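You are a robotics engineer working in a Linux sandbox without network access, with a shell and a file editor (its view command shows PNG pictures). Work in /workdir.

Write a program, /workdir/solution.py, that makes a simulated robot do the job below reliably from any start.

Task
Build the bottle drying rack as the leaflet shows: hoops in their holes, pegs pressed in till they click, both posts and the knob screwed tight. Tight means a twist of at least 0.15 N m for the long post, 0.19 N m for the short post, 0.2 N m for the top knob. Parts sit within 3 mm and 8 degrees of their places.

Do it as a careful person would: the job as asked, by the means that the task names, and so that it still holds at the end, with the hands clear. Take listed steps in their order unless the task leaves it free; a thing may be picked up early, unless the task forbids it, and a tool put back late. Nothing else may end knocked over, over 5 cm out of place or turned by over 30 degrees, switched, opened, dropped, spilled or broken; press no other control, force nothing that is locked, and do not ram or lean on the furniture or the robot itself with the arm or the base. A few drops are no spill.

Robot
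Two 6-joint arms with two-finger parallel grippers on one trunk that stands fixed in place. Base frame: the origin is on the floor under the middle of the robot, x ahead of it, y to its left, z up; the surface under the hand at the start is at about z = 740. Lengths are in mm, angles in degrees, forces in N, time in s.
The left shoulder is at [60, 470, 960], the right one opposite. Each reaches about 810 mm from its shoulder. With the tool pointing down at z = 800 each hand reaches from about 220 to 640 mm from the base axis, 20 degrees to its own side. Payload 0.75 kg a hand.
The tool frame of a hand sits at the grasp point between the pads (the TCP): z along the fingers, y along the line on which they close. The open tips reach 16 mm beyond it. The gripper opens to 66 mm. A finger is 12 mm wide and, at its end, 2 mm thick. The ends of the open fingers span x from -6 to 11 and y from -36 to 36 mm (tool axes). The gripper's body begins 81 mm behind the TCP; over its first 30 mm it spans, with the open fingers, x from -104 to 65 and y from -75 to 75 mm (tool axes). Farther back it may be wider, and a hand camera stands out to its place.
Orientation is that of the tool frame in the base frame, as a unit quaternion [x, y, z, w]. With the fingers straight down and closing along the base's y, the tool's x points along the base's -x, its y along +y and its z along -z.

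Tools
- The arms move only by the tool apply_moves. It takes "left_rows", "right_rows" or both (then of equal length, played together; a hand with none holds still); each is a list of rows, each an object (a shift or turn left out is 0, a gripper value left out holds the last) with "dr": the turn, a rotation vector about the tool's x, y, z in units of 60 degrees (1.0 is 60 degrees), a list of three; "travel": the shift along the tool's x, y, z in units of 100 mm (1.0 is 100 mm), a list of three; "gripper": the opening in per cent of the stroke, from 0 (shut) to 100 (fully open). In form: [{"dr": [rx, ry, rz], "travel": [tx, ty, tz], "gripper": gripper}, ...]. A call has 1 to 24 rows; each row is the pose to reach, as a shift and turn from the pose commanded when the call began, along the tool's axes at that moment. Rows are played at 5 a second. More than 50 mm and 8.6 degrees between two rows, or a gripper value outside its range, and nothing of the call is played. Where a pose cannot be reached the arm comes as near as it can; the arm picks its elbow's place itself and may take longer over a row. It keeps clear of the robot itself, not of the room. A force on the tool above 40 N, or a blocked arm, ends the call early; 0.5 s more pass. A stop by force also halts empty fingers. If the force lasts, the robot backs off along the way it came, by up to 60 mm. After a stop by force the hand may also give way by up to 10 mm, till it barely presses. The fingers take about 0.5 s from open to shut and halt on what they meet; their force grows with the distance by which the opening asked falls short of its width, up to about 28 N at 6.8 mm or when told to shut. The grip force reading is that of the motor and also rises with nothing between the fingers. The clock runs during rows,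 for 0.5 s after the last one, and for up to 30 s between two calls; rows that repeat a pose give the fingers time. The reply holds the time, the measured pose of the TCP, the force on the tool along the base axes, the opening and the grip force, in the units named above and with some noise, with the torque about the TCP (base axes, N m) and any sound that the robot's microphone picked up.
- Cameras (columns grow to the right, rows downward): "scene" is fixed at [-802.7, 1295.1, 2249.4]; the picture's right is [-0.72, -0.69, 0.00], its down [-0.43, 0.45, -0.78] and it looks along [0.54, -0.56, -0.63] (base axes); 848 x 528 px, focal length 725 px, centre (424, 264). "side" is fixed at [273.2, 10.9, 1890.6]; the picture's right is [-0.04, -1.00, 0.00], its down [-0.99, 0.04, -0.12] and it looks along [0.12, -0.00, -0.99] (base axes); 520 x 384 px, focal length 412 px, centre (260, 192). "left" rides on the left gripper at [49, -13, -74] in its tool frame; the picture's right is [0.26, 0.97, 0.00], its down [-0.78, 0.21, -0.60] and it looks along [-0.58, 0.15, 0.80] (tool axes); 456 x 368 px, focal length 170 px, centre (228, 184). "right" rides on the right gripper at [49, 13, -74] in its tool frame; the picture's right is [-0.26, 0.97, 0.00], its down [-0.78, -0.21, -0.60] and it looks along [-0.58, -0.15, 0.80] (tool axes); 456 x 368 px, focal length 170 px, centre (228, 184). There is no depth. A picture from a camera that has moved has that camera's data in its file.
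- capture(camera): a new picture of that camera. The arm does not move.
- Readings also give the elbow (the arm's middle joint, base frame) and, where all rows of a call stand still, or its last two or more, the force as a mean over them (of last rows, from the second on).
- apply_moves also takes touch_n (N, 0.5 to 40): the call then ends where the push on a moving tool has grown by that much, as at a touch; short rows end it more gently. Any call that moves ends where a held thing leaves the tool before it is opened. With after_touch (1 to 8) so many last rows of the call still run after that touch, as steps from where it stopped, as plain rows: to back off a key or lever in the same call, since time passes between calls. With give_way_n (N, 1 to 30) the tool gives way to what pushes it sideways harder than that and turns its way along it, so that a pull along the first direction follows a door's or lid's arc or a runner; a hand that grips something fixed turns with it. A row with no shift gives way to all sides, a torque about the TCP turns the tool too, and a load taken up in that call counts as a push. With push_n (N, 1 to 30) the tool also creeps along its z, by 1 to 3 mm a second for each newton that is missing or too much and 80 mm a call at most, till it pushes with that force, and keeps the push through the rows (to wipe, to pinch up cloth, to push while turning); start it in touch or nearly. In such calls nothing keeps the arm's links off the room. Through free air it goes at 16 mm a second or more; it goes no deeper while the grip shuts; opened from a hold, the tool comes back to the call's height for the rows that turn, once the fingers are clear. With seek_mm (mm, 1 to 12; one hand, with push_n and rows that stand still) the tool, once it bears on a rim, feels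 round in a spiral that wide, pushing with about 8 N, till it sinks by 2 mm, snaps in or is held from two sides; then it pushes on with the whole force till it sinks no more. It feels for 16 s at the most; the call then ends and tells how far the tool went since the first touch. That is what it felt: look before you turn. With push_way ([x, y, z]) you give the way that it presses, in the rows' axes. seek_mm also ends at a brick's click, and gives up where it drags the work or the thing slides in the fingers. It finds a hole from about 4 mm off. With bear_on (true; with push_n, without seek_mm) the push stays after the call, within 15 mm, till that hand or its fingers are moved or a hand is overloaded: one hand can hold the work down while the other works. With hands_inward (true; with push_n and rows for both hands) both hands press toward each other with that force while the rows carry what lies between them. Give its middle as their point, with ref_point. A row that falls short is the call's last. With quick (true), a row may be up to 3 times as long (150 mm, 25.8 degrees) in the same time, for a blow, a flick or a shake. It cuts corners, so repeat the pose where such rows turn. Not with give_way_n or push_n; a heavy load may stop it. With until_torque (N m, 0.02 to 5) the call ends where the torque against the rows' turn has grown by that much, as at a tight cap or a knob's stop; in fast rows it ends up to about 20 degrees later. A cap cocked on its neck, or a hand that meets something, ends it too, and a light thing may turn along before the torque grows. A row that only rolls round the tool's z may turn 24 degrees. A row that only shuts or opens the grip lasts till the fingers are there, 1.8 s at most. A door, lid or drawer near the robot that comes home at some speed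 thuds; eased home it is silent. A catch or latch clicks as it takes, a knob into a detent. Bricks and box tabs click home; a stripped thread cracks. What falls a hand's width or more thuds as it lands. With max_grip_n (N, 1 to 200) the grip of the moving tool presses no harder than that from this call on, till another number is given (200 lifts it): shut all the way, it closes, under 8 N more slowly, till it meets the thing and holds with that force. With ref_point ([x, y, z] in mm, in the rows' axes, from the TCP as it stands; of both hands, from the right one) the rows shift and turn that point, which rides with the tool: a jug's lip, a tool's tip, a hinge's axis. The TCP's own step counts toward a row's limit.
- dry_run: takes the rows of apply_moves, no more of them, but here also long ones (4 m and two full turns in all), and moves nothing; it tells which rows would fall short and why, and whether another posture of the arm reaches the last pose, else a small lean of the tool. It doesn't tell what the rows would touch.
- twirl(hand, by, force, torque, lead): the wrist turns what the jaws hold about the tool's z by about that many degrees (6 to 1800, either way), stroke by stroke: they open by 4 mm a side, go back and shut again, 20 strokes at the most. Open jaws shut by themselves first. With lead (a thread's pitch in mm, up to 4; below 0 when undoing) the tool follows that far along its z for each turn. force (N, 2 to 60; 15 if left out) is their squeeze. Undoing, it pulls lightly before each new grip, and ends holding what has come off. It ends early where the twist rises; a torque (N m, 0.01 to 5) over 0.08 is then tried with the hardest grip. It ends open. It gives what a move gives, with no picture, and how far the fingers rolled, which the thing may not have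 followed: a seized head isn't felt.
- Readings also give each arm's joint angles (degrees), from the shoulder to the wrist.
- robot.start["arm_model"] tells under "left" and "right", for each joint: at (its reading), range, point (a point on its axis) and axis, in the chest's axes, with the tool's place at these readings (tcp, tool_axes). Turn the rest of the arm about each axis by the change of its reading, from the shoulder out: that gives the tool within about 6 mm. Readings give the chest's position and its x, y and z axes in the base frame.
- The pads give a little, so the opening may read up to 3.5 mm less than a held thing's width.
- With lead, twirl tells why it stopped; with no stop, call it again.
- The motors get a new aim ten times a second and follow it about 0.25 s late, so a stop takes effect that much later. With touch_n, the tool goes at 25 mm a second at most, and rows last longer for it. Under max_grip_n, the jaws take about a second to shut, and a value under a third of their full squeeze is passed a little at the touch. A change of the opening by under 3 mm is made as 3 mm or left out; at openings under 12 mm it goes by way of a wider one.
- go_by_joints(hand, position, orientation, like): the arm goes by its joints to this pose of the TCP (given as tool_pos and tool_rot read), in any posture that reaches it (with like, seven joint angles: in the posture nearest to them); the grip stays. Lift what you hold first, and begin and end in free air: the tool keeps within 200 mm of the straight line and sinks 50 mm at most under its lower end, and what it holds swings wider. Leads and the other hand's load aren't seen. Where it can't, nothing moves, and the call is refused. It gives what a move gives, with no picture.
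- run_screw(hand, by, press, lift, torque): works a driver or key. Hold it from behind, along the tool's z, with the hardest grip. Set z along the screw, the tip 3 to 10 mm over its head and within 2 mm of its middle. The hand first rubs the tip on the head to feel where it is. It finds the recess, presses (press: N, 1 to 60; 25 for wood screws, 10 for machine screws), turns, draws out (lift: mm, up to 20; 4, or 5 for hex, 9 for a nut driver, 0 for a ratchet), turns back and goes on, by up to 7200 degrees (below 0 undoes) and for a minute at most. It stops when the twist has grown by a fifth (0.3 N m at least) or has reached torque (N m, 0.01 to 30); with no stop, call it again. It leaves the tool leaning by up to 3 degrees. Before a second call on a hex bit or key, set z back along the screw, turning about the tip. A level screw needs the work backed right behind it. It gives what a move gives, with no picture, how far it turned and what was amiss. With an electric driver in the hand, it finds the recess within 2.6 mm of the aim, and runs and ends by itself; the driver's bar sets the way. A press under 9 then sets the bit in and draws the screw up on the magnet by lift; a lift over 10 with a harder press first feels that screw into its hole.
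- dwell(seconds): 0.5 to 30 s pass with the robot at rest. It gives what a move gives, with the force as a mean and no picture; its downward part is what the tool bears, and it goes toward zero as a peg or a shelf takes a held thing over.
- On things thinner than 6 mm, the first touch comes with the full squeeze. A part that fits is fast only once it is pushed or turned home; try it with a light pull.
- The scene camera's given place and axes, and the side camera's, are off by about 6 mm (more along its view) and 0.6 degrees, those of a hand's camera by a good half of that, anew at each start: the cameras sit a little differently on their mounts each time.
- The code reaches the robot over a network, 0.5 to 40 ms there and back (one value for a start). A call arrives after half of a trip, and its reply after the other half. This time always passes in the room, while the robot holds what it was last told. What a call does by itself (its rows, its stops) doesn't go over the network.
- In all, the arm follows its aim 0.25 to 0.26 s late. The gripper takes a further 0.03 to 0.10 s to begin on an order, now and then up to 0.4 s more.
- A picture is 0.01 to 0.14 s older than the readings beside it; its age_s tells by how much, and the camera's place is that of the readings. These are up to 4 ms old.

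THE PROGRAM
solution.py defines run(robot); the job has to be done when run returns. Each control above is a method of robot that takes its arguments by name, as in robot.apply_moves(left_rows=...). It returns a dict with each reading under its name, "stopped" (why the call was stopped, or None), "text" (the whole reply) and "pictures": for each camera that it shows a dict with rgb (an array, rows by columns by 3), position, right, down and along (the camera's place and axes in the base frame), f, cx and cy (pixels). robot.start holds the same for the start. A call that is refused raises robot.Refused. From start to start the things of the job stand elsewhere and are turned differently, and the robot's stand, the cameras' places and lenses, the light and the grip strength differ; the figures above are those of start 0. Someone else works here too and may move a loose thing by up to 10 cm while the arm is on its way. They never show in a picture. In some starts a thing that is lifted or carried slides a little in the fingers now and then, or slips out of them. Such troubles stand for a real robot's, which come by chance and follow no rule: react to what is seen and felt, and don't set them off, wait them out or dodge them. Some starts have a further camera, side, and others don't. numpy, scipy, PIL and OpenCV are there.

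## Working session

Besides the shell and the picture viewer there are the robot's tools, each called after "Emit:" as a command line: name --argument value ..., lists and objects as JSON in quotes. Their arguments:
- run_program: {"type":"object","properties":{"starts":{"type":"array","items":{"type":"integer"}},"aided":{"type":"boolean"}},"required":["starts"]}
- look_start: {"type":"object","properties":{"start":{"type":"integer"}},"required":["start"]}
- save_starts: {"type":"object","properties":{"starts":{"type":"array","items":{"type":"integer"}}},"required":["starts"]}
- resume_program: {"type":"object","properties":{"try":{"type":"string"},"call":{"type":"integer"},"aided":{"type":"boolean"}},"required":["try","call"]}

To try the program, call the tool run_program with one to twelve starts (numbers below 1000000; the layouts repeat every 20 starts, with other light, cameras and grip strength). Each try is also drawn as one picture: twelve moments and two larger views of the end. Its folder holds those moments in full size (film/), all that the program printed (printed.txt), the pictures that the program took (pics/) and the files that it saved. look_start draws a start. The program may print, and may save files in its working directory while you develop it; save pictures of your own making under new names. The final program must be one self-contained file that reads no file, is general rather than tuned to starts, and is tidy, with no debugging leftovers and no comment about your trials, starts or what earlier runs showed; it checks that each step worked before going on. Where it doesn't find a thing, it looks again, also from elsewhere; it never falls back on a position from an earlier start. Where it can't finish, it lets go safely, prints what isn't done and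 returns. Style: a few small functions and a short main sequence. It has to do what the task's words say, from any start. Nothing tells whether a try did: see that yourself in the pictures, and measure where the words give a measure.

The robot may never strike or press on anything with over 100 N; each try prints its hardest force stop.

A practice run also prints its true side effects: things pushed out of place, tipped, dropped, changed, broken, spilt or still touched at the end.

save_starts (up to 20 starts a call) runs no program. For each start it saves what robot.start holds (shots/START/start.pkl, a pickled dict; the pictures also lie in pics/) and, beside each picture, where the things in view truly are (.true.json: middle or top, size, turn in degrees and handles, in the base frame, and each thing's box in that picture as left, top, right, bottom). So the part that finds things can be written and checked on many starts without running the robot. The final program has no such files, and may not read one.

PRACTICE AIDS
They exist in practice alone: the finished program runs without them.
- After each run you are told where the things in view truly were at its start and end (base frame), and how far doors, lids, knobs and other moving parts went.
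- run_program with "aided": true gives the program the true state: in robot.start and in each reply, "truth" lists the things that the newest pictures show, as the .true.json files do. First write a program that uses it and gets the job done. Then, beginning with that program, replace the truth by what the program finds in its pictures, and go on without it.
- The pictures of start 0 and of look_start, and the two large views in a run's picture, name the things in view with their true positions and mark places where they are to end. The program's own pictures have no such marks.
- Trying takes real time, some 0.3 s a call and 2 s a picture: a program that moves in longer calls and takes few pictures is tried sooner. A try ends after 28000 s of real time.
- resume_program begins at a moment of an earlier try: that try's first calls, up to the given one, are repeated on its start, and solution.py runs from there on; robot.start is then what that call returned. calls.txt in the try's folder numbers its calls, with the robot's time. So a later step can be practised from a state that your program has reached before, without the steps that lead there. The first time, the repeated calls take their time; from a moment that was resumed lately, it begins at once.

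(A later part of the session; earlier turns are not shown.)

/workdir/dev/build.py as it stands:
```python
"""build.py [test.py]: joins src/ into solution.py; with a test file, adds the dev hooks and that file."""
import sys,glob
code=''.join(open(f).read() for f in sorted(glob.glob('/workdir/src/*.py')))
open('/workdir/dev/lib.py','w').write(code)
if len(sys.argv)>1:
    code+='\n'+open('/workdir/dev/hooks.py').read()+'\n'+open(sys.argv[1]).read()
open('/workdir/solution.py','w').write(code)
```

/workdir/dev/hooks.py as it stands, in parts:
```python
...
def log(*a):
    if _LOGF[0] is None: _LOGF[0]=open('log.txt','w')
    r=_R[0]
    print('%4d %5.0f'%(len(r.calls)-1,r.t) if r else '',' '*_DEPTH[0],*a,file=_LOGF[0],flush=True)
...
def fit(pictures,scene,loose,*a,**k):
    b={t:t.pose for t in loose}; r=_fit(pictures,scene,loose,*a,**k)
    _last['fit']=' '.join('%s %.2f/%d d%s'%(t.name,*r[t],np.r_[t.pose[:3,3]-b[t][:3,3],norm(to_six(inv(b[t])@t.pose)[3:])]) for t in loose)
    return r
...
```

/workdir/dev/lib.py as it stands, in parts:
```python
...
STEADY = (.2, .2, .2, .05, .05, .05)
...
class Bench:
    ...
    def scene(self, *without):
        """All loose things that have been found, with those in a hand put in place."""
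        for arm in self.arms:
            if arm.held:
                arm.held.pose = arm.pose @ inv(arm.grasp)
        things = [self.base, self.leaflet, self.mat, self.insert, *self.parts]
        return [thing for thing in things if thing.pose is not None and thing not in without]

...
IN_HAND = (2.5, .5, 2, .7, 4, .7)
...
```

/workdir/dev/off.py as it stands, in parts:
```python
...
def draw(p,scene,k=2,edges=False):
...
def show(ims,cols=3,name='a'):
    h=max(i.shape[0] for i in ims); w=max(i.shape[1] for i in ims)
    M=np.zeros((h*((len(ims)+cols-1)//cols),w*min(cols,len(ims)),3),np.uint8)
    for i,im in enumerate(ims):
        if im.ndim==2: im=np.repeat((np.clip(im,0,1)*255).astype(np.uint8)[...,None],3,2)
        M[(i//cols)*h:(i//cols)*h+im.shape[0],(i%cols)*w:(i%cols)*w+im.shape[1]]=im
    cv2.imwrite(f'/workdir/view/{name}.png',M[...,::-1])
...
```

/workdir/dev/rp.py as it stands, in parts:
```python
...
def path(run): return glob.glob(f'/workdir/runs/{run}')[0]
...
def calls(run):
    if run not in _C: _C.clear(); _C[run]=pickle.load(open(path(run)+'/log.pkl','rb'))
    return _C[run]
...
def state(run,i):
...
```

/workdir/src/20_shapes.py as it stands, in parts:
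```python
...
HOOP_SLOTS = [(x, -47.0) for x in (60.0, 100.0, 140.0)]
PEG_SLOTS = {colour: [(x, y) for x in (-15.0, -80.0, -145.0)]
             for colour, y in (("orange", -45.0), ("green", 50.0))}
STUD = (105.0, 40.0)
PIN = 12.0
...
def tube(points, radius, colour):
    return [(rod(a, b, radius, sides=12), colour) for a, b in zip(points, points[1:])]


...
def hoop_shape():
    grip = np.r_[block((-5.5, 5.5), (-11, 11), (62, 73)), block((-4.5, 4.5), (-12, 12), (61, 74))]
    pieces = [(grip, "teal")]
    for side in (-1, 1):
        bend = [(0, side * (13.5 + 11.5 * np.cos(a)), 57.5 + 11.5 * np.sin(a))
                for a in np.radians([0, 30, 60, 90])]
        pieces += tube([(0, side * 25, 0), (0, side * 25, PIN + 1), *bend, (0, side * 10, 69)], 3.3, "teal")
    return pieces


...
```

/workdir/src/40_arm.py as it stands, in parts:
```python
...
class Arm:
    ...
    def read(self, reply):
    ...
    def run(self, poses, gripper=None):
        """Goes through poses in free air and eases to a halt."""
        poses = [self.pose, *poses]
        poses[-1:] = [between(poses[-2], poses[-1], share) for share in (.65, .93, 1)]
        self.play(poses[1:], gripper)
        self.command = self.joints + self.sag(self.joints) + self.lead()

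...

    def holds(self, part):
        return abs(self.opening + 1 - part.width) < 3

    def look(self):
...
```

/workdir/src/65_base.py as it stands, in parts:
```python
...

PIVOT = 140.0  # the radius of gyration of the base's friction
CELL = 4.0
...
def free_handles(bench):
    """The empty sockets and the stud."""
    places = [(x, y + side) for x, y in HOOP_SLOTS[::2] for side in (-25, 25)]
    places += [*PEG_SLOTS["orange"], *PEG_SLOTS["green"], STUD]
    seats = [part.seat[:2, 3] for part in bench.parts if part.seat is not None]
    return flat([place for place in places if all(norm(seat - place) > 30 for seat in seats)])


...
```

```bash
cd /workdir/dev && cat > q.py <<'E'
from rp import *
C=calls('015_start4')
d=C[0][2]['pictures']['left']; print({k:v for k,v in d.items() if k!='rgb'}); print(C[0][2]['left_tool_pos'],C[0][2]['left_tool_rot'])
ims=[]
for run in ('015_start4','015_start8','015_start9','015_start11'):
    L=[l for l in open(path(run)+'/log.txt') if 'check_grip' in l and 'hoop' in l]
    for l in (L[0],L[1],L[len(L)//2]):
        i=int(l.split()[0]); B,a,p=state(run,i); sc=B.scene(); print(run,l[:150].strip())
        im=draw(p,sc,3); ims.append(im[300:900,450:900])
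show(ims,6)
E
python3 q.py
```

```text
{'position': array([ 259.1,  315.4, 1113.9]), 'right': array([-0.3,  1. ,  0. ]), 'down': array([0.8, 0.2, 0.6]), 'along': array([ 0.6,  0.2, -0.8]), 'f': 170.1, 'cx': 228.0, 'cy': 184.0, 'age_s': 0.055}
[305.7, 330.0, 1039.2] [-0.001, 1.0, 0.004, -0.007]
015_start4 76   150   check_grip -> ('hoop 0.18/45 d[-1.3  0.8  0.5  0.7]', 'truth', ([297.0, -77.0, 826.0], 83.0, 1))
015_start4 78   152   check_grip -> ('hoop 0.06/48 d[-3.4  0.8 -1.   1.7]', 'truth', ([299.0, -76.0, 809.0], 83.0, 1))
015_start4 106   185   check_grip -> ('hoop 0.24/41 d[-1.2  0.8  0.6  0.5]', 'truth', ([294.0, -75.0, 814.0], 83.0, 3))
015_start8 126   222   check_grip -> ('hoop 0.94/63 d[-0.6  1.1  0.2  0.1]', 'truth', ([438.0, -9.0, 830.0], -153.0, 1))
015_start8 128   224   check_grip -> ('hoop 0.91/45 d[-0.6  0.5  0.5  0.3]', 'truth', ([439.0, -7.0, 807.0], -154.0, 1))
015_start8 177   274   check_grip -> ('hoop 0.91/55 d[-0.2  0.2  0.   0.2]', 'truth', ([442.0, -9.0, 811.0], -154.0, 1))
015_start9 114   213   check_grip -> ('hoop 0.95/62 d[ 0.2  0.4 -0.7  0.4]', 'truth', ([320.0, -102.0, 829.0], -137.0, 1))
015_start9 116   214   check_grip -> ('hoop 0.96/51 d[-0.6  0.3  0.2  0.5]', 'truth', ([321.0, -99.0, 811.0], -137.0, 0))
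015_start9 161   270   check_grip -> ('hoop 0.95/57 d[-0.3  0.2 -0.2  0.4]', 'truth', ([351.0, -70.0, 813.0], 43.0, 1))
015_start11 86   163   check_grip -> ('hoop 0.97/39 d[ 4.2 -0.7  0.2  3.4]', 'truth', ([270.0, -73.0, 828.0], -96.0, 1))
015_start11 88   164   check_grip -> ('hoop 1.00/39 d[-0.2 -0.  -0.2  0.4]', 'truth', ([274.0, -71.0, 813.0], -96.0, 3))
015_start11 122   207   check_grip -> ('hoop 0.97/38 d[ 2.4 -0.4 -0.3  2.1]', 'truth', ([273.0, -32.0, 823.0], -96.0, 1))
```

View /workdir/view/a.png

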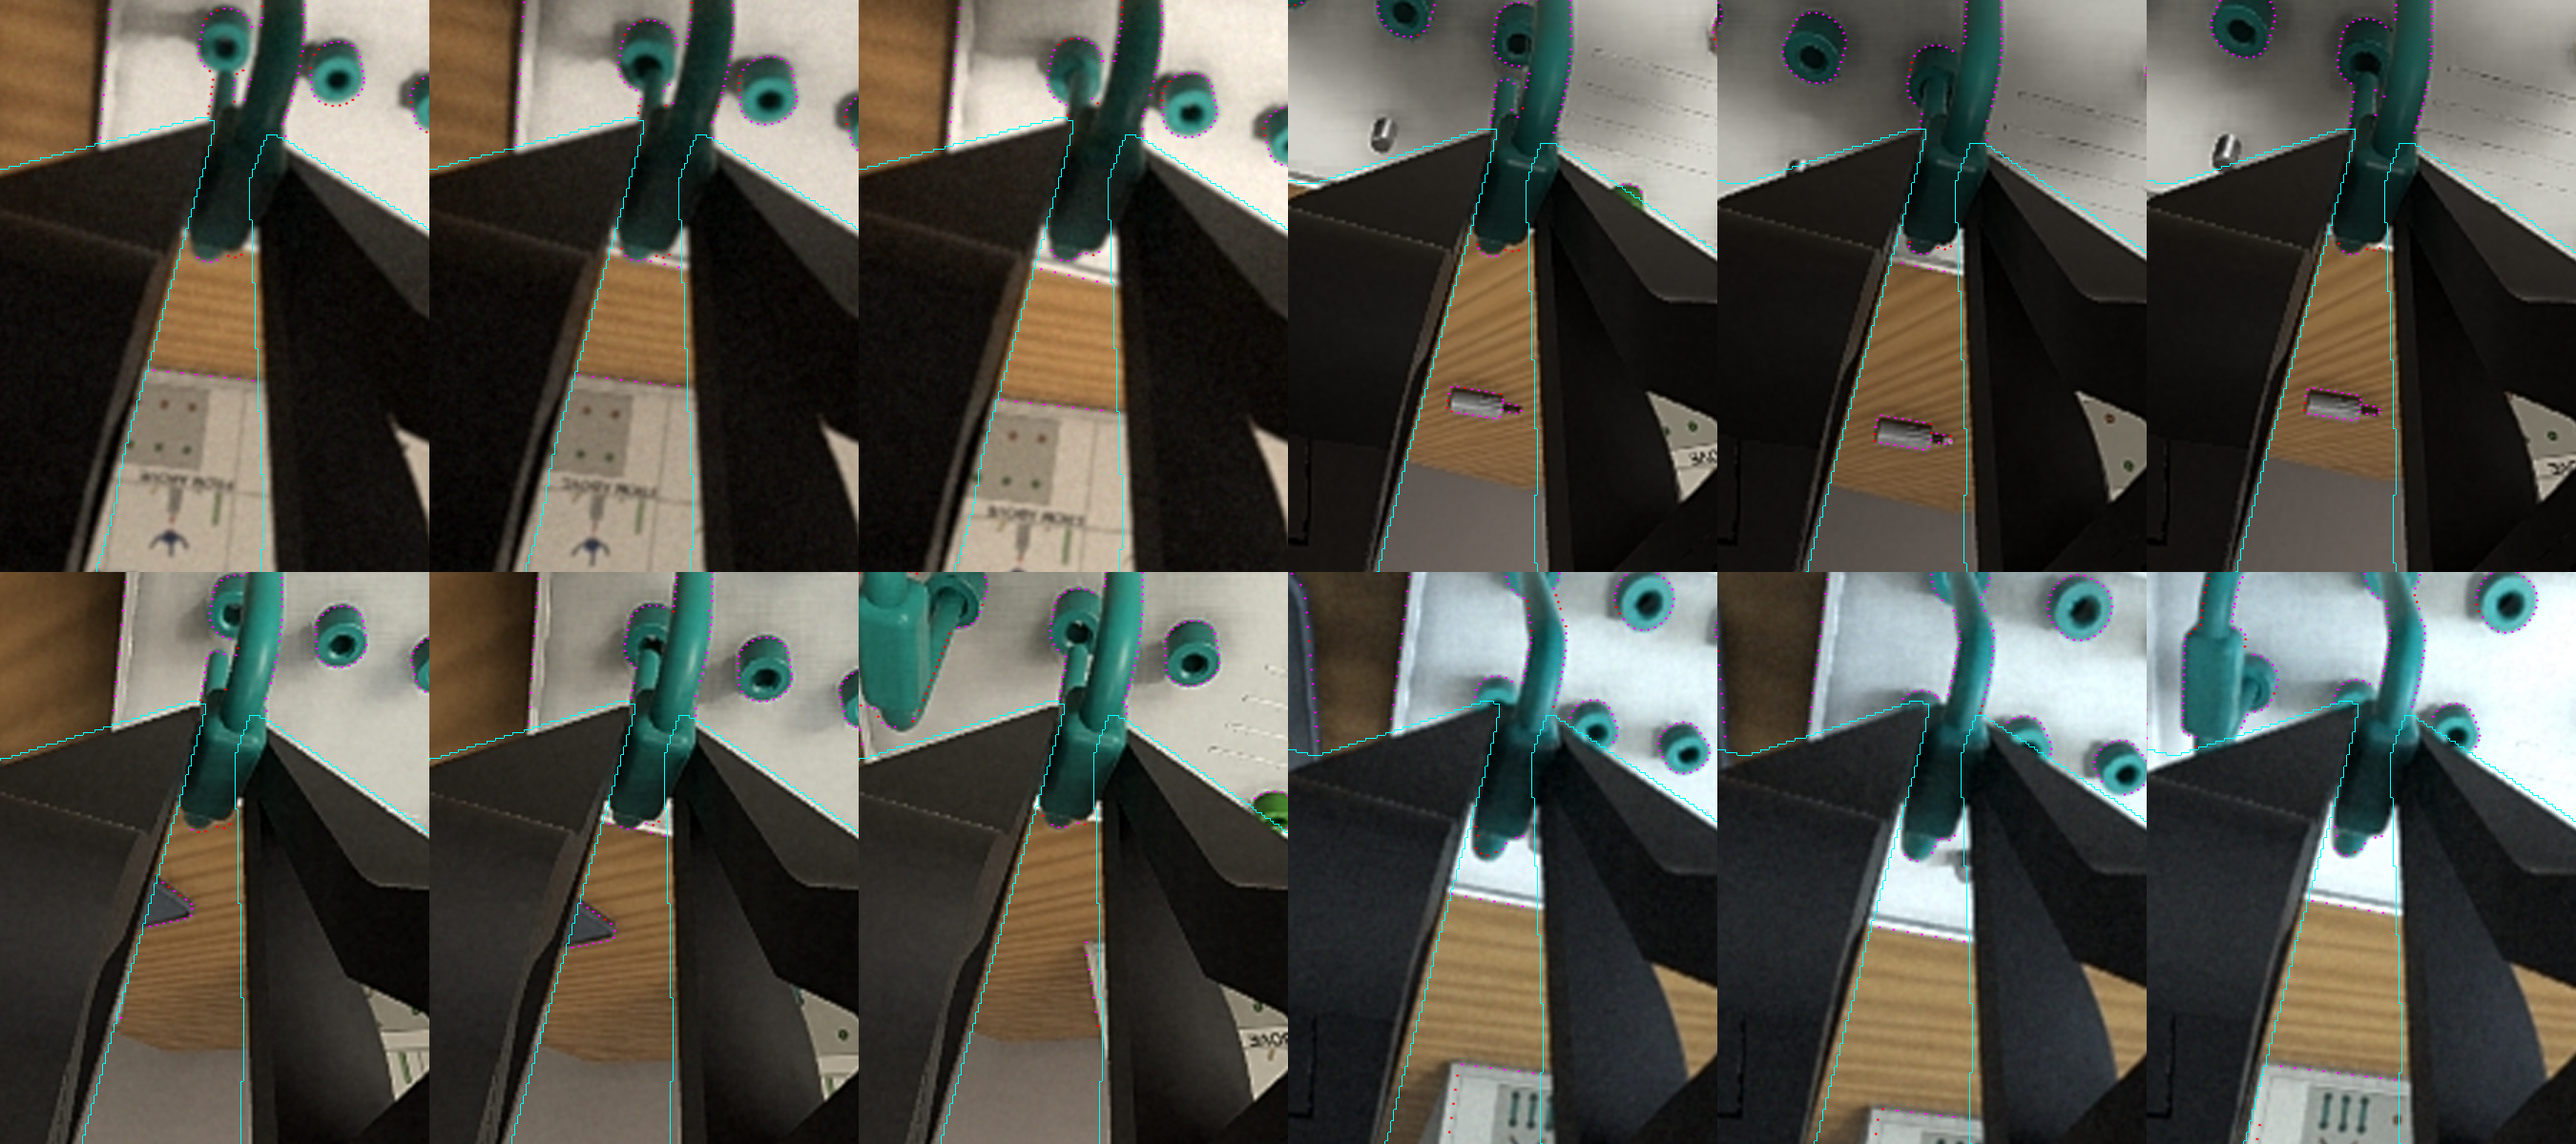

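```bash
cd /workdir/dev && cat > q.py <<'E'
from rp import *
C=calls('015_start4')
d=C[0][2]['pictures']['left']; print({k:np.array(v).tolist() for k,v in d.items() if k!='rgb'})
ims=[]
for run,ks in (('015_start4',(0,1)),('015_start8',(0,3)),('015_start9',(2,5)),('015_start11',(0,1))):
    L=[l for l in open(path(run)+'/log.txt') if 'check_grip' in l and 'hoop' in l]
    for k in ks:
        i=int(L[k].split()[0]); B,a,p=state(run,i); sc=B.scene()
        im=draw(p,sc,3); ims.append(im[0:620,520:920])
show(ims,4)
E
python3 q.py; grep -n "push\|press\|check_grip\|lower" ../runs/015_start8/log.txt | sed -n 5,50p | cut -c1-150
```

```text
{'position': [259.1, 315.4, 1113.9], 'right': [-0.2584, 0.966, 0.0123], 'down': [0.7828, 0.2019, 0.5886], 'along': [0.5661, 0.1618, -0.8083], 'f': 170.1, 'cx': 228.0, 'cy': 184.0, 'age_s': 0.055}
35: 126   222   check_grip -> ('hoop 0.94/63 d[-0.6  1.1  0.2  0.1]', 'truth', ([438.0, -9.0, 830.0], -153.0, 1)) 
37: 128   224   check_grip -> ('hoop 0.91/45 d[-0.6  0.5  0.5  0.3]', 'truth', ([439.0, -7.0, 807.0], -154.0, 1)) 
38: 129   225   push foot [-0.5  0.  14.1]
39: 130   227   push -> foot [ 0.4 -0.3 13.2]F [-5.   4.6  5.1] T 0.02 open 10.9 
40: 131   228   press -> 4 foot [ 0.2 -0.2 12.8]F [-1.4  2.9  6.6] T 0.05 open 10.9 
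42: 133   229   check_grip -> ('hoop 0.92/59 d[-0.4  0.7  0.1  1.2]', 'truth', ([440.0, -13.0, 815.0], -154.0, 0)) 
43: 135   232   push foot [ 0.4 -1.1 15.3]
44: 136   233   push -> foot [-1.3 -0.6 15.2]F [-3.9  4.2  2.5] T -0.02 open 10.9 
45: 137   234   press -> 4 foot [-1.7  2.5 10.3]F [-3.   2.2  0.9] T 0.06 open 10.9 
47: 139   236   check_grip -> ('hoop 0.90/52 d[-0.2 -0.  -0.1  0.2]', 'truth', ([439.0, -8.0, 811.0], -154.0, 1)) 
48: 144   241   push foot [ 2.2  0.9 14.8]
49: 145   243   push -> foot [ 3.1 -0.5 14.5]F [-0.3  1.5  7.7] T -0.06 open 10.9 
50: 146   244   press -> 4 foot [ 3.  -0.4 14.6]F [-1.9  4.9  4.2] T -0.07 open 10.9 
52: 148   245   check_grip -> ('hoop 0.96/52 d[-0.4  0.7  0.   0.5]', 'truth', ([437.0, -11.0, 808.0], -154.0, 0)) 
53: 150   247   push foot [-0.6 -0.6 15.3]
54: 151   249   push -> foot [-1.5  0.  13.6]F [-2.4  3.6  2.4] T -0.02 open 10.9 
55: 152   250   press -> 4 foot [-2.3  1.1 12.5]F [-3.1  4.9  2.3] T 0.01 open 10.9 
57: 154   251   check_grip -> ('hoop 0.92/53 d[-0.   0.   0.2  0.3]', 'truth', ([441.0, -7.0, 809.0], -154.0, 1)) 
58: 155   252   push foot [ 0.6  1.1 17.1]
59: 156   254   push -> foot [ 1.8  0.4 15.2]F [1.2 0.3 5.1] T -0.05 open 10.9 
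60: 157   255   press -> 4 foot [ 1.5  0.7 15.2]F [-0.8  2.2  3.5] T -0.07 open 10.9 
62: 159   256   check_grip -> ('hoop 0.92/61 d[ 0.2 -0.2 -0.2  0.1]', 'truth', ([441.0, -10.0, 812.0], -154.0, 2)) 
63: 163   261   push foot [-0.2 -2.1 14.7]
64: 164   262   push -> foot [ 2.1 -2.2 14.7]F [-2.3  3.4  5.1] T 0.03 open 10.9 
65: 165   263   press -> 4 foot [ 2.  -2.3 14.7]F [ 4.1 -2.   8.5] T 0.03 open 10.9 
67: 167   265   check_grip -> ('hoop 0.91/53 d[-0.3  0.3  0.1  0.2]', 'truth', ([439.0, -8.0, 809.0], -154.0, 1)) 
68: 168   266   push foot [ 2.4  3.1 15.2]
69: 169   267   push -> foot [ 3.7  0.8 14.8]F [-0.1  0.3  6.5] T -0.03 open 10.9 
70: 170   268   press -> 4 foot [ 2.6  1.4 14.6]F [-2.8  3.7  4.5] T -0.08 open 10.9 
72: 172   270   check_grip -> ('hoop 0.92/60 d[0.1 0.1 0.1 0.1]', 'truth', ([441.0, -10.0, 811.0], -154.0, 1)) 
73: 173   271   push foot [-1.5 -1.  15.7]
74: 174   272   push -> foot [-0.3 -2.3 14.9]F [-0.8  0.7  6.2] T 0.00 open 10.9 
75: 175   273   press -> 4 foot [-0.5 -2.6 14.9]F [0.4 0.4 4. ] T -0.03 open 10.9 
77: 177   274   check_grip -> ('hoop 0.91/55 d[-0.2  0.2  0.   0.2]', 'truth', ([442.0, -9.0, 811.0], -154.0, 1)) 
78: 182   280   push foot [ 1.4 -1.8 15. ]
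79: 183   282   push -> foot [ 1.8 -2.1 14.7]F [-4.1  5.3  6.2] T -0.07 open 10.9 
80: 184   283   press -> 4 foot [ 1.9 -2.2 14.7]F [-3.6  3.1  3.9] T -0.02 open 10.9 
82: 186   284   check_grip -> ('hoop 0.92/50 d[-0.7  0.9 -0.   0.9]', 'truth', ([438.0, -7.0, 807.0], -154.0, 0)) 
83: 188   286   push foot [-1.8  2.7 12.7]
84: 189   287   push -> foot [-1.8  2.8  8.7]F [ 0.6 -0.4  0.4] T -0.03 open 10.9 
85: 190   289   press -> 4 foot [-1.7  2.9  5.5]F [-0.7  1.2  2. ] T 0.02 open 10.9 
86: 190   289  push foot [-1.7  2.9  5.5]
87: 191   290  push -> foot [-0.7  0.4  1.4]F [-4.3  7.7  3.4] T -0.02 open 10.9 
95: 202   304  lower hoop
97: 204   309   check_grip -> ('hoop 0.96/68 d[-1.2 -0.8  1.6  1.2]', 'truth', ([403.0, -28.0, 829.0], -154.0, 1)) 
99: 206   311   check_grip -> ('hoop 0.96/46 d[-0.3 -0.   0.3  0.7]', 'truth', ([403.0, -25.0, 807.0], -154.0, 1)) 
```

View /workdir/view/a.png

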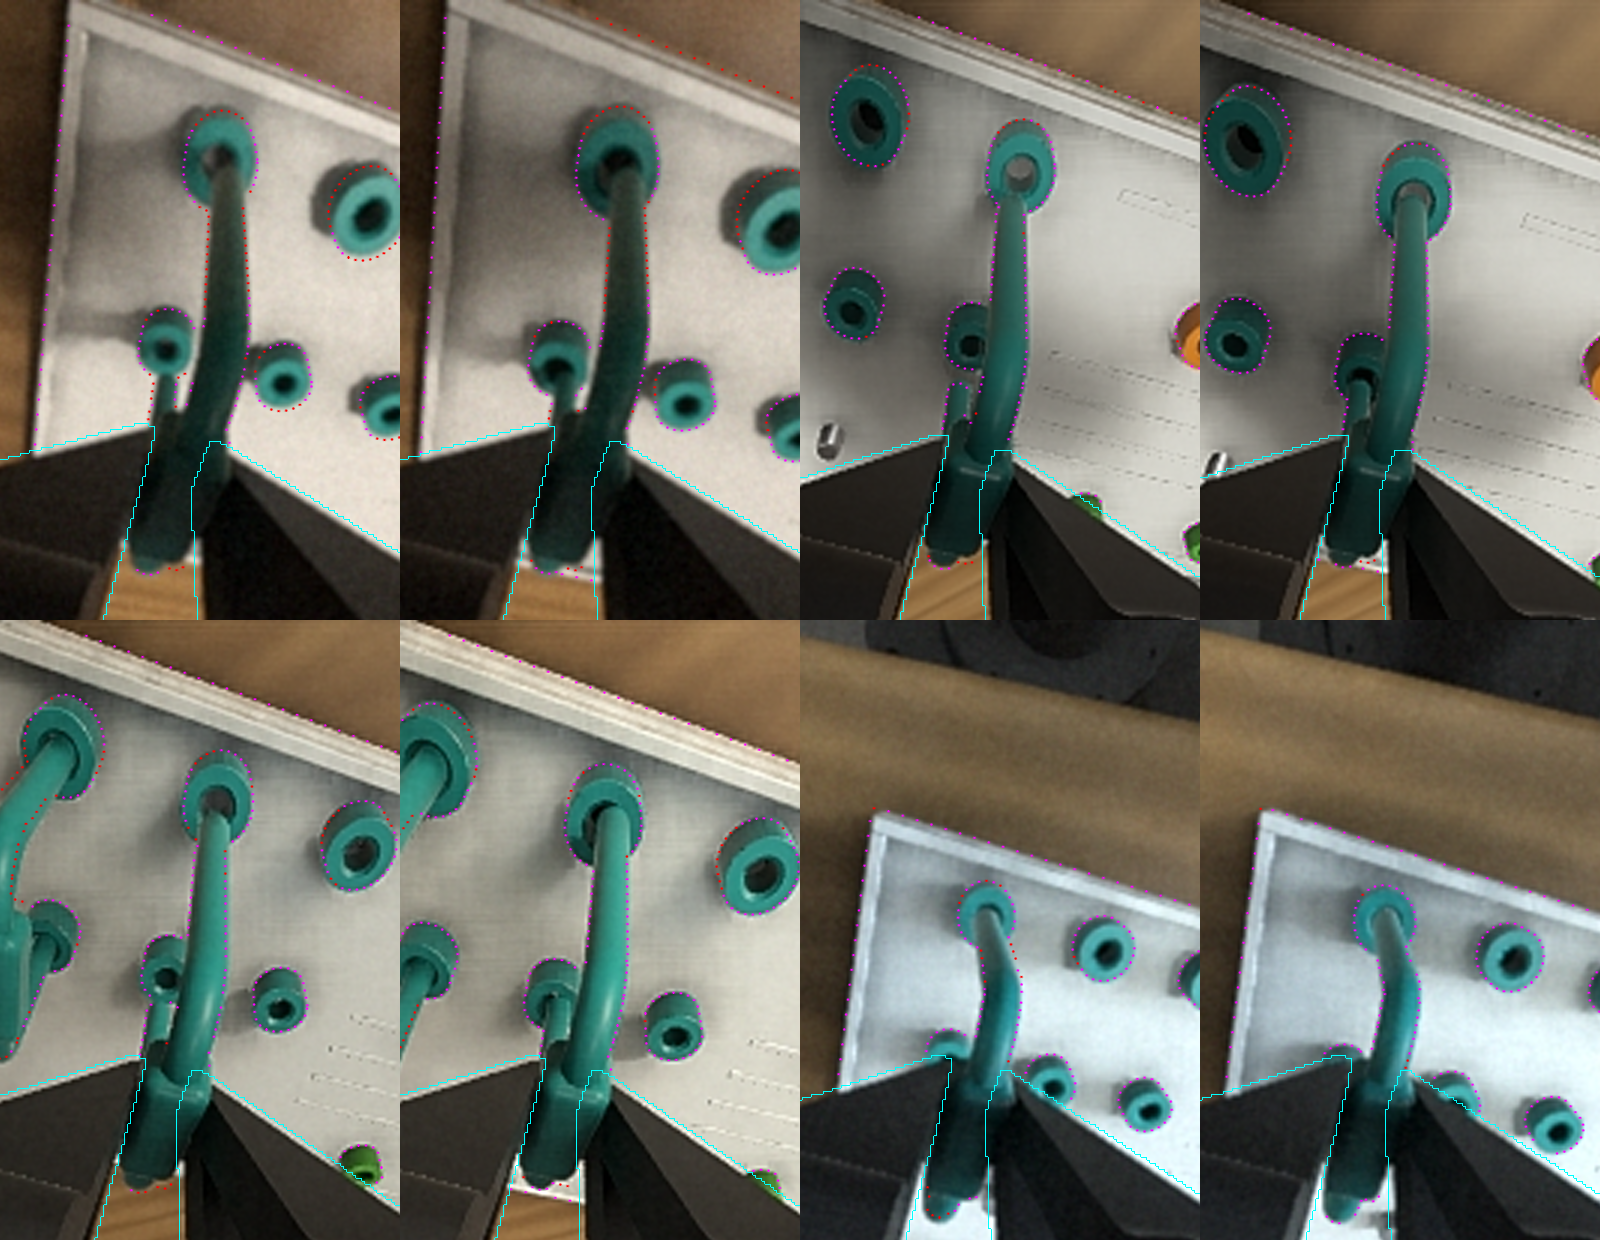

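```bash
cd /workdir/dev && cat > q.py <<'E'
from rp import *
ims=[]
for run in ('015_start3','015_start9','015_start11','015_start15'):
    L=[l for l in open(path(run)+'/log.txt') if 'glance' in l]
    i=int(L[-1].split()[0]); B,a,p=state(run,i); sc=B.scene()
    print([(t['name'],t['size'],t['centre'],t['tilt']) for t in p.truth if 'peg' in t['name']][:7])
    ims.append(draw(p,sc,3)[100:800,350:950])
show(ims,4)
E
python3 q.py; grep -h "roll\|leave" ../runs/015_start0/log.txt ../runs/015_start2/log.txt | cut -c1-140; grep -h "check_grip" ../runs/015_start{0,2,3}/log.txt | grep peg | cut -c13-75 | paste - - | head -20
```

```text
[('long green peg', [18.0, 18.0, 142.0], [504.0, 358.0, 817.0], 0), ('long green peg', [18.0, 18.0, 142.0], [410.0, -7.0, 830.0], 1), ('long green peg', [18.0, 18.0, 142.0], [398.0, -71.0, 829.0], 1), ('short orange peg', [18.0, 18.0, 87.0], [328.0, 75.0, 802.0], 0), ('short orange peg', [18.0, 18.0, 87.0], [316.0, 11.0, 802.0], 0), ('short orange peg', [18.0, 18.0, 87.0], [304.0, -53.0, 801.0], 0), ('peg insert', [220.0, 255.0, 18.0], [418.0, 277.0, 749.0], 0)]
[('long green peg', [18.0, 18.0, 142.0], [466.0, 76.0, 829.0], 2), ('long green peg', [18.0, 18.0, 142.0], [445.0, 13.0, 829.0], 1), ('long green peg', [18.0, 18.0, 142.0], [424.0, -48.0, 829.0], 1), ('short orange peg', [18.0, 18.0, 87.0], [373.0, 105.0, 802.0], 0), ('short orange peg', [18.0, 18.0, 87.0], [353.0, 43.0, 801.0], 0), ('short orange peg', [18.0, 18.0, 87.0], [333.0, -18.0, 802.0], 0), ('peg insert', [220.0, 255.0, 18.0], [442.0, 279.0, 749.0], 0)]
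[('long green peg', [18.0, 18.0, 142.0], [458.0, 480.0, 817.0], 0), ('long green peg', [18.0, 18.0, 142.0], [391.0, 138.0, 829.0], 1), ('long green peg', [18.0, 18.0, 142.0], [385.0, 74.0, 829.0], 0), ('short orange peg', [18.0, 18.0, 87.0], [303.0, 213.0, 801.0], 0), ('short orange peg', [18.0, 18.0, 87.0], [296.0, 148.0, 802.0], 0), ('short orange peg', [18.0, 18.0, 87.0], [290.0, 83.0, 801.0], 0), ('peg insert', [220.0, 255.0, 18.0], [362.0, 411.0, 749.0], 0)]
[('long green peg', [18.0, 18.0, 142.0], [525.0, 143.0, 829.0], 0), ('long green peg', [18.0, 18.0, 142.0], [497.0, 84.0, 829.0], 0), ('long green peg', [18.0, 18.0, 142.0], [470.0, 25.0, 829.0], 0), ('short orange peg', [18.0, 18.0, 87.0], [438.0, 183.0, 801.0], 0), ('short orange peg', [18.0, 18.0, 87.0], [411.0, 124.0, 802.0], 0), ('short orange peg', [18.0, 18.0, 87.0], [384.0, 65.0, 802.0], 0), ('peg insert', [220.0, 255.0, 18.0], [419.0, 359.0, 749.0], 0)]
 106   194  leave foot [-0.5 -1.7  1.8]F [0.7 1.5 5.7] T 0.02 open 10.9
 110   198  leave -> hoop 0.98/43 d[0.2 0.3 3.5 1.7] 
 128   225  leave foot [ 0.  -0.4  2.3]F [-1.6 -0.2 11.1] T -0.02 open 10.9
 132   230  leave -> hoop 0.98/50 d[-0.  -0.1  1.5  1.1] 
 149   254  leave foot [-1.1  0.2  2.1]F [-0.4 -2.2  8.8] T -0.02 open 10.9
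 153   259  leave -> hoop 1.00/50 d[-0.   0.1  0.9  1. ] 
 173   288  leave foot [ 1.4 -1.5  2.4]F [-1.2  2.2 12.1] T 0.03 open 10.9
 177   292  leave -> orange peg 0.95/40 d[-0.3 -0.1  2.1  0.9] 
 194   313  leave foot [0.6 0.8 0.4]F [ 0.7  1.3 15.2] T -0.03 open 10.9
 198   317  leave -> orange peg 0.92/38 d[-0.3 -0.2  1.   0.5] 
 217   341  leave foot [ 0.2 -0.1  1.4]F [ 2.3  0.  16.3] T -0.04 open 11.1
 221   345  leave -> orange peg 0.95/39 d[-0.  -0.   1.   0.1] 
 242   373  leave foot [0.5 0.5 1.9]F [-0.7  1.3 15.5] T 0.00 open 11.1
 246   377  leave -> green peg 0.99/97 d[-0.2  0.1  3.   0.5] 
 266   401  leave foot [-0.7  0.1  1.9]F [-3.1  4.4 15.5] T 0.04 open 11.1
 270   405  leave -> green peg 0.97/98 d[-0.1 -0.1  2.9  0.4] 
 291   432  leave foot [-0.2 -0.   3.2]F [-3.5  2.7 19. ] T 0.00 open 11.1
 295   436  leave -> green peg 0.96/101 d[0.1 0.  3.7 0.7] 
 313   463  roll -> 152 False q6 150 foot [-2.3 -0.8  5.3]F [-0.9 -2.8 -0.9] T 0.07 open 24.6 
 316   468  roll -> -300 False q6 -149 foot [-4.6 -0.5  4.4]F [-0.4 -1.4  0.7] T -0.05 open 34.6 
 319   474  roll -> 299 False q6 149 foot [-2.1 -2.7  1. ]F [-0.6  0.8 -0.1] T 0.06 open 24.8 
 322   479  roll -> -300 False q6 -149 foot [-1.9 -3.2  2. ]F [ 0.7  1.  -0.8] T -0.03 open 34.9 
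 326   486  roll -> 299 False q6 150 foot [-0.7 -1.4 -1.1]F [-1.  -2.9 -0.4] T 0.06 open 25.0 
 329   492  roll -> -300 False q6 -149 foot [-0.8  0.7 -0.4]F [-1.3 -1.5  0.3] T -0.05 open 34.9 
 332   497  roll -> 299 False q6 149 foot [-0.7 -2.8 -0.9]F [ 1.9  1.6 -0.4] T 0.05 open 25.0 
 335   502  roll -> -299 False q6 -149 foot [-1.5 -1.7 -0.1]F [ 0.8  1.5 -1.1] T -0.03 open 34.9 
 339   507  roll -> 300 True q6 -90 foot [ 3.1 -3.5  1.3]F [ 0.  -0.4 -0.3] T -0.34 open 23.9 
 339   507  leave foot [ 3.1 -3.5  1.3]F [ 0.  -0.4 -0.3] T -0.34 open 23.9
 343   512  leave -> long post 0.84/93 d[ 0.  -0.2 -1.   1.5] 
 362   540  leave foot [-0.2  0.8  0.6]F [-1.2 -1.3  7.9] T -0.03 open 30.9
 366   544  leave -> yellow crown 0.95/219 d[-0.1  0.8  0.1  0.8] 
 149   269  leave foot [ 1.2 -0.2  0.3]F [-1.   4.3  2.7] T -0.11 open 10.8
 153   273  leave -> hoop 0.95/56 d[ 0.2 -0.2  0.2  0.9] 
 168   296  leave foot [ 1.5 -1.5  1.7]F [-1.2  2.5  7.5] T -0.09 open 10.8
 172   300  leave -> hoop 0.98/48 d[ 0.1  0.1 -0.1  0.3] 
 187   324  leave foot [ 1.1 -0.9  0.6]F [ 1.  -2.3  8. ] T -0.03 open 10.8
 191   329  leave -> hoop 1.00/47 d[0.2 0.2 0.4 0.3] 
 207   350  leave foot [-0.3  0.8  1.3]F [-0.8  3.6 14.6] T 0.04 open 11.1
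 211   354  leave -> orange peg 0.97/37 d[0.1 0.2 1.5 0.3] 
 231   379  leave foot [0.5 0.4 0.9]F [ 1.  -2.3 13.5] T 0.00 open 11.1
 235   384  leave -> orange peg 0.83/35 d[-0.   0.   0.5  0.6] 
 254   408  leave foot [0.2 0.6 0.4]F [-2.   1.4 17.4] T -0.06 open 11.1
 258   413  leave -> orange peg 0.97/40 d[-0.1  0.1  1.6  0.2] 
 276   436  leave foot [-0.2  0.3  1.4]F [ 1.5 -1.2 18.3] T -0.03 open 11.1
 280   441  leave -> green peg 0.97/91 d[-0.   0.1  2.2  0.7] 
 298   465  leave foot [ 0.1 -0.   1.8]F [-2.9  1.  18.4] T 0.06 open 11.1
 302   470  leave -> green peg 0.99/92 d[-0.  -0.2  2.4  1.1] 
 318   492  leave foot [-0.9 -0.3  2.7]F [ 0.7 -1.5 13.1] T 0.03 open 11.1
 322   497  leave -> green peg 0.94/81 d[-0.1 -0.2  3.4  0.4] 
 339   523  roll -> 155 False q6 149 foot [-0.5 -1.2  6.7]F [0.7 0.3 0.4] T 0.02 open 24.6 
 342   528  roll -> -300 False q6 -150 foot [-1.6 -2.   5.1]F [ 0.   0.2 -0.3] T 0.00 open 34.6 
 346   535  roll -> 300 False q6 149 foot [-1.6 -2.2 -1.5]F [1.4 2.4 4.1] T 0.11 open 24.6 
 349   541  roll -> -300 False q6 -150 foot [-3.1 -3.4 -2.5]F [ 0.4 -0.7  0.6] T 0.00 open 34.8 
 352   547  roll -> 300 False q6 150 foot [-1.9  1.1  2.5]F [ 1.1 -0.3  0.4] T 0.07 open 24.8 
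 355   552  roll -> -300 False q6 -150 foot [-1.3  4.2  4.5]F [ 0.   0.5 -1. ] T -0.06 open 34.8 
 358   558  roll -> 300 False q6 149 foot [-2.3 -0.  -0.5]F [2.1 2.7 0.6] T 0.05 open 24.6 
 361   564  roll -> -299 False q6 -149 foot [-2.3 -2.6 -1.2]F [0.4 0.3 0.5] T -0.01 open 34.8 
 365   570  roll -> 299 True q6 44 foot [ 2.4 -1.5  0.5]F [-0.8  0.8  2.9] T -0.11 open 24.6 
 365   570  leave foot [ 2.4 -1.5  0.5]F [-0.8  0.8  2.9] T -0.11 open 24.6
 369   574  leave -> long post 0.86/93 d[ 0.4 -0.2 -2.   0.3] 
 384   596  leave foot [0.6 1.4 0.8]F [-2.4 -2.  12.3] T -0.06 open 30.8
 388   601  leave -> yellow crown 0.92/225 d[0.1 0.6 0.3 0.9] 
 check_grip -> ('orange peg 0.96/26 d[ 0.3 -1.   0.2  0.3]', 't	 check_grip -> ('orange peg 0.96/23 d[ 0.1 -0.1 -0.2  0. ]', 't
 check_grip -> ('orange peg 1.00/26 d[ 0.5  1.  -0.6  0.8]', 't	 check_grip -> ('orange peg 0.96/24 d[ 0.6 -0.2 -0.6  0.3]', 't
 check_grip -> ('orange peg 0.92/25 d[ 1.3 -1.3  0.   0.2]', 't	 check_grip -> ('orange peg 0.96/23 d[ 0.1 -0.1 -0.   0.1]', 't
 check_grip -> ('green peg 0.98/91 d[ 0.2  2.  -1.   1. ]', 'tr	 check_grip -> ('green peg 0.99/88 d[-0.1  0.1  0.4  0.4]', 'tr
 check_grip -> ('green peg 0.81/89 d[ 1.4 -0.2  1.2  0.7]', 'tr	 check_grip -> ('green peg 0.80/89 d[ 0.3 -0.3 -0.1  0.4]', 'tr
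 check_grip -> ('green peg 0.97/90 d[-1.4  0.9 -0.7  0.1]', 'tr	 check_grip -> ('green peg 0.98/86 d[ 0.2 -0.2  0.   0.4]', 'tr
 check_grip -> ('orange peg 1.00/23 d[-0.7  0.7 -0.3  0.5]', 't	 check_grip -> ('orange peg 0.92/26 d[-0.2  0.  -0.1  0.2]', 't
 check_grip -> ('orange peg 1.00/26 d[0.7 0.5 0.3 1. ]', 'truth	 check_grip -> ('orange peg 0.96/23 d[ 0.3 -0.1 -0.2  0.2]', 't
 check_grip -> ('orange peg 1.00/25 d[ 2.1 -0.7  0.8  0.7]', 't	 check_grip -> ('orange peg 0.96/24 d[-0.4  0.5 -0.3  0.6]', 't
 check_grip -> ('green peg 0.99/81 d[-0.1  1.2 -0.5  0.6]', 'tr	 check_grip -> ('green peg 0.97/76 d[ 0.5 -0.6 -0.2  0.7]', 'tr
 check_grip -> ('green peg 1.00/78 d[-0.1 -0.1 -0.3  0.9]', 'tr	 check_grip -> ('green peg 0.97/78 d[ 0.  -0.   0.1  0.2]', 'tr
 check_grip -> ('green peg 0.94/66 d[ 2.5 -1.9  0.7  1. ]', 'tr	 check_grip -> ('green peg 0.95/66 d[-0.1 -0.  -0.2  0.2]', 'tr
 check_grip -> ('orange peg 1.00/39 d[ 0.6 -1.5  1.4  0.3]', 't	 check_grip -> ('orange peg 0.97/34 d[ 0.1 -0.2  0.   0.3]', 't
 check_grip -> ('orange peg 0.97/35 d[ 1.1 -1.7  0.1  1.7]', 't	 check_grip -> ('orange peg 0.93/30 d[-0.   0.4 -1.2  0.3]', 't
 check_grip -> ('orange peg 0.96/27 d[ 0.4 -0.3 -0.1  0.3]', 't	 check_grip -> ('orange peg 0.76/29 d[ 0.2 -1.3 -0.3  0.4]', 't
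 check_grip -> ('orange peg 0.71/17 d[ 2.6 -4.3  1.4  0.7]', 't	 check_grip -> ('orange peg 0.76/29 d[ 0.   0.7 -0.1  0.6]', 't
 check_grip -> ('green peg 0.99/119 d[-1.5  1.3 -0.   0.6]', 't	 check_grip -> ('green peg 0.99/117 d[-0.1 -0.  -0.1  0.2]', 't
 check_grip -> ('green peg 0.99/116 d[ 1.  -0.2  0.1  0.6]', 't	 check_grip -> ('green peg 0.98/81 d[0.6 0.1 0.7 0.6]', 'truth'
 check_grip -> ('green peg 0.96/80 d[-0.2  0.1  0.4  0.3]', 'tr	
```

View /workdir/view/a.png

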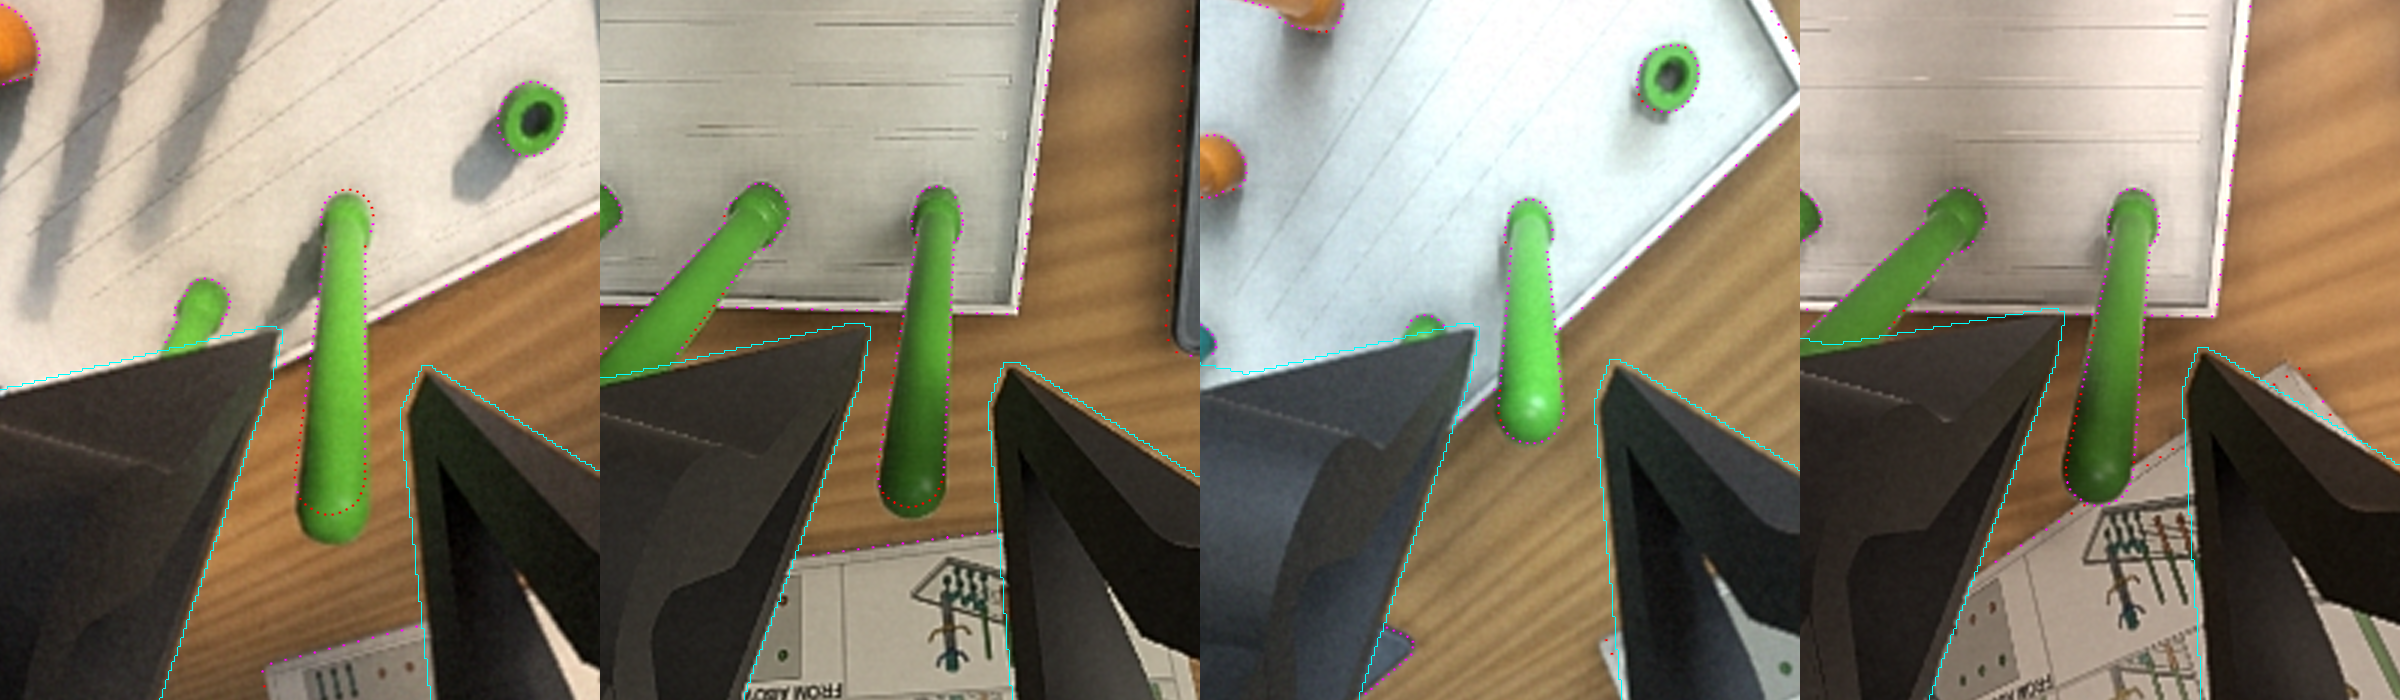

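```bash
cd /workdir && cp -r src dev/src_015 && python3 - <<'E'
import re
def sub(f,a,b,n=1):
    s=open(f).read(); assert s.count(a)>=1,(f,a); open(f,'w').write(s.replace(a,b) if n==0 else s.replace(a,b,n))
# arm
sub('src/40_arm.py','for share in (.65, .93, 1)]','for share in (.65, .93, 1, 1)]')
sub('src/40_arm.py','''    def holds(self, part):
        return abs(self.opening + 1 - part.width) < 3
''','''    def holds(self, width):
        return abs(self.opening + 1 - width) < 3
''')
# shapes
sub('src/20_shapes.py','''    pieces = [(grip, "teal")]''','''    pieces = [(grip, "glossy teal")]''')
sub('src/20_shapes.py','''        pieces += tube([(0, side * 25, 0), (0, side * 25, PIN + 1), *bend, (0, side * 10, 69)], 3.3, "teal")''',
'''        leg = [(0, side * 25, 0), (0, side * 25, PIN + 1), *bend, (0, side * 10, 69)]
        pieces += tube(leg, 3.3, "glossy teal")''')
# base
sub('src/65_base.py','PIVOT = 140.0','PIVOT = 175.0')
sub('src/65_base.py','''    places = [(x, y + side) for x, y in HOOP_SLOTS[::2] for side in (-25, 25)]
    places += [*PEG_SLOTS["orange"], *PEG_SLOTS["green"], STUD]
''','''    places = [(x, y + 25) for x, y in HOOP_SLOTS[::2]] + [*PEG_SLOTS["orange"], *PEG_SLOTS["green"], STUD]
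''')
E
cd dev && cat > q.py <<'E'
from rp import *
for run in ('015_start4','015_start8','015_start9','015_start11'):
    L=[l for l in open(path(run)+'/log.txt') if 'check_grip' in l and 'hoop' in l]; out=[]
    for l in L[:7]:
        i=int(l.split()[0]); B,a,p=state(run,i); sc=B.scene(); part=a.held
        r=fit([p],sc,{part:(a.pose,IN_HAND)},(),(7,5,3,2,2),STEADY)[part]; out.append('%s>%.2f/%d'%(l.split()[5],*r))
    print(run,*out)
E
python3 build.py; python3 q.py; (python3 ds.py 0 1 2 3 4 5 6 7 8 9 & python3 ds.py 10 11 12 13 14 15 16 17 18 19; wait)
```

```text
015_start4 0.18/45>0.85/85 0.06/48>0.81/85 0.20/44>0.75/93 0.10/42>0.70/86 0.81/54>0.75/85 0.24/41>0.72/85 0.19/42>0.70/84
015_start8 0.94/63>0.81/78 0.91/45>0.63/86 0.92/59>0.73/77 0.90/52>0.82/77 0.96/52>0.76/78 0.92/53>0.77/78 0.92/61>0.74/84
015_start9 0.95/62>0.80/80 0.96/51>0.74/82 0.90/62>0.73/82 0.91/55>0.76/80 0.93/55>0.80/82 0.90/52>0.64/83 0.95/55>0.80/81
015_start11 0.97/39>0.80/50 1.00/39>0.83/48 0.95/39>0.78/50 0.97/39>0.74/53 0.97/38>0.77/53 0.95/42>0.73/52 1.00/40>0.78/54
0  0.82 0.82 0.76 0.88 0.87 0.93 0.91 0.88 0.94 0.76 0.84 0.93 0.71 0.77
10  0.82 0.78 0.74 0.88 0.80 0.87 0.88 0.85 0.91 0.81 0.81 0.97 0.84 0.66
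1  0.72 0.74 0.67 0.89 0.88 0.87 0.93 0.90 0.88 0.72 0.82 0.98 0.79 0.80
11  0.77 0.74 0.79 0.83 0.80 0.91 0.92 0.90 0.90 0.73 0.82 0.98 0.58 0.76
2  0.81 0.81 0.67 0.89 0.85 0.79 0.94 0.92 0.88 0.89 0.88 0.98 0.82 0.82
12  0.81 0.80 0.76 0.81 0.80 0.76 0.93 0.92 0.90 0.82 0.82 0.97 0.62 0.79
3  0.85 0.76 0.71 0.90 0.87 0.84 0.92 0.92 0.88 0.78 0.83 0.97 0.70 0.78
13  0.76 0.73 0.72 0.88 0.88 0.80 0.94 0.92 0.92 0.80 0.82 0.94 0.66 0.78
4  0.75 0.70 0.70 0.85 0.72 0.76 0.88 0.87 0.85 0.84 0.85 0.96 0.80 0.73
14  0.74 0.76 0.74 0.92 0.89 0.91 0.93 0.92 0.92 0.72 0.85 0.96 0.73 0.78
5  0.77 0.75 0.72 0.87 0.89 0.87 0.95 0.90 0.89 0.77 0.82 0.98 0.78 0.81
15  0.71 0.72 0.70 0.82 0.82 0.81 0.91 0.90 0.88 0.78 0.82 0.95 0.71 0.76
6  0.75 0.74 0.73 0.88 0.88 0.87 0.92 0.91 0.90 0.77 0.81 0.97 0.73 0.78
16  0.82 0.79 0.79 0.88 0.88 0.84 0.96 0.95 0.92 0.81 0.86 0.98 0.68 0.70
7  0.78 0.75 0.71 0.88 0.87 0.86 0.94 0.92 0.89 0.80 0.86 0.96 0.77 0.84
17  0.79 0.73 0.73 0.96 0.89 0.87 0.96 0.93 0.92 0.81 0.86 0.96 0.81 0.80
8  0.80 0.79 0.77 0.92 0.90 0.84 0.95 0.94 0.91 0.84 0.89 0.97 0.63 0.76
18  0.74 0.72 0.71 0.89 0.81 0.76 0.91 0.90 0.86 0.76 0.91 0.98 0.78 0.71
9  0.85 0.81 0.77 0.90 0.87 0.75 0.96 0.94 0.93(d6) 0.82 0.82 0.93 0.77 0.82
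19  0.76 0.72 0.72 0.90 0.88 0.86 0.93 0.89 0.89 0.71 0.76 0.85 0.71 0.57
```

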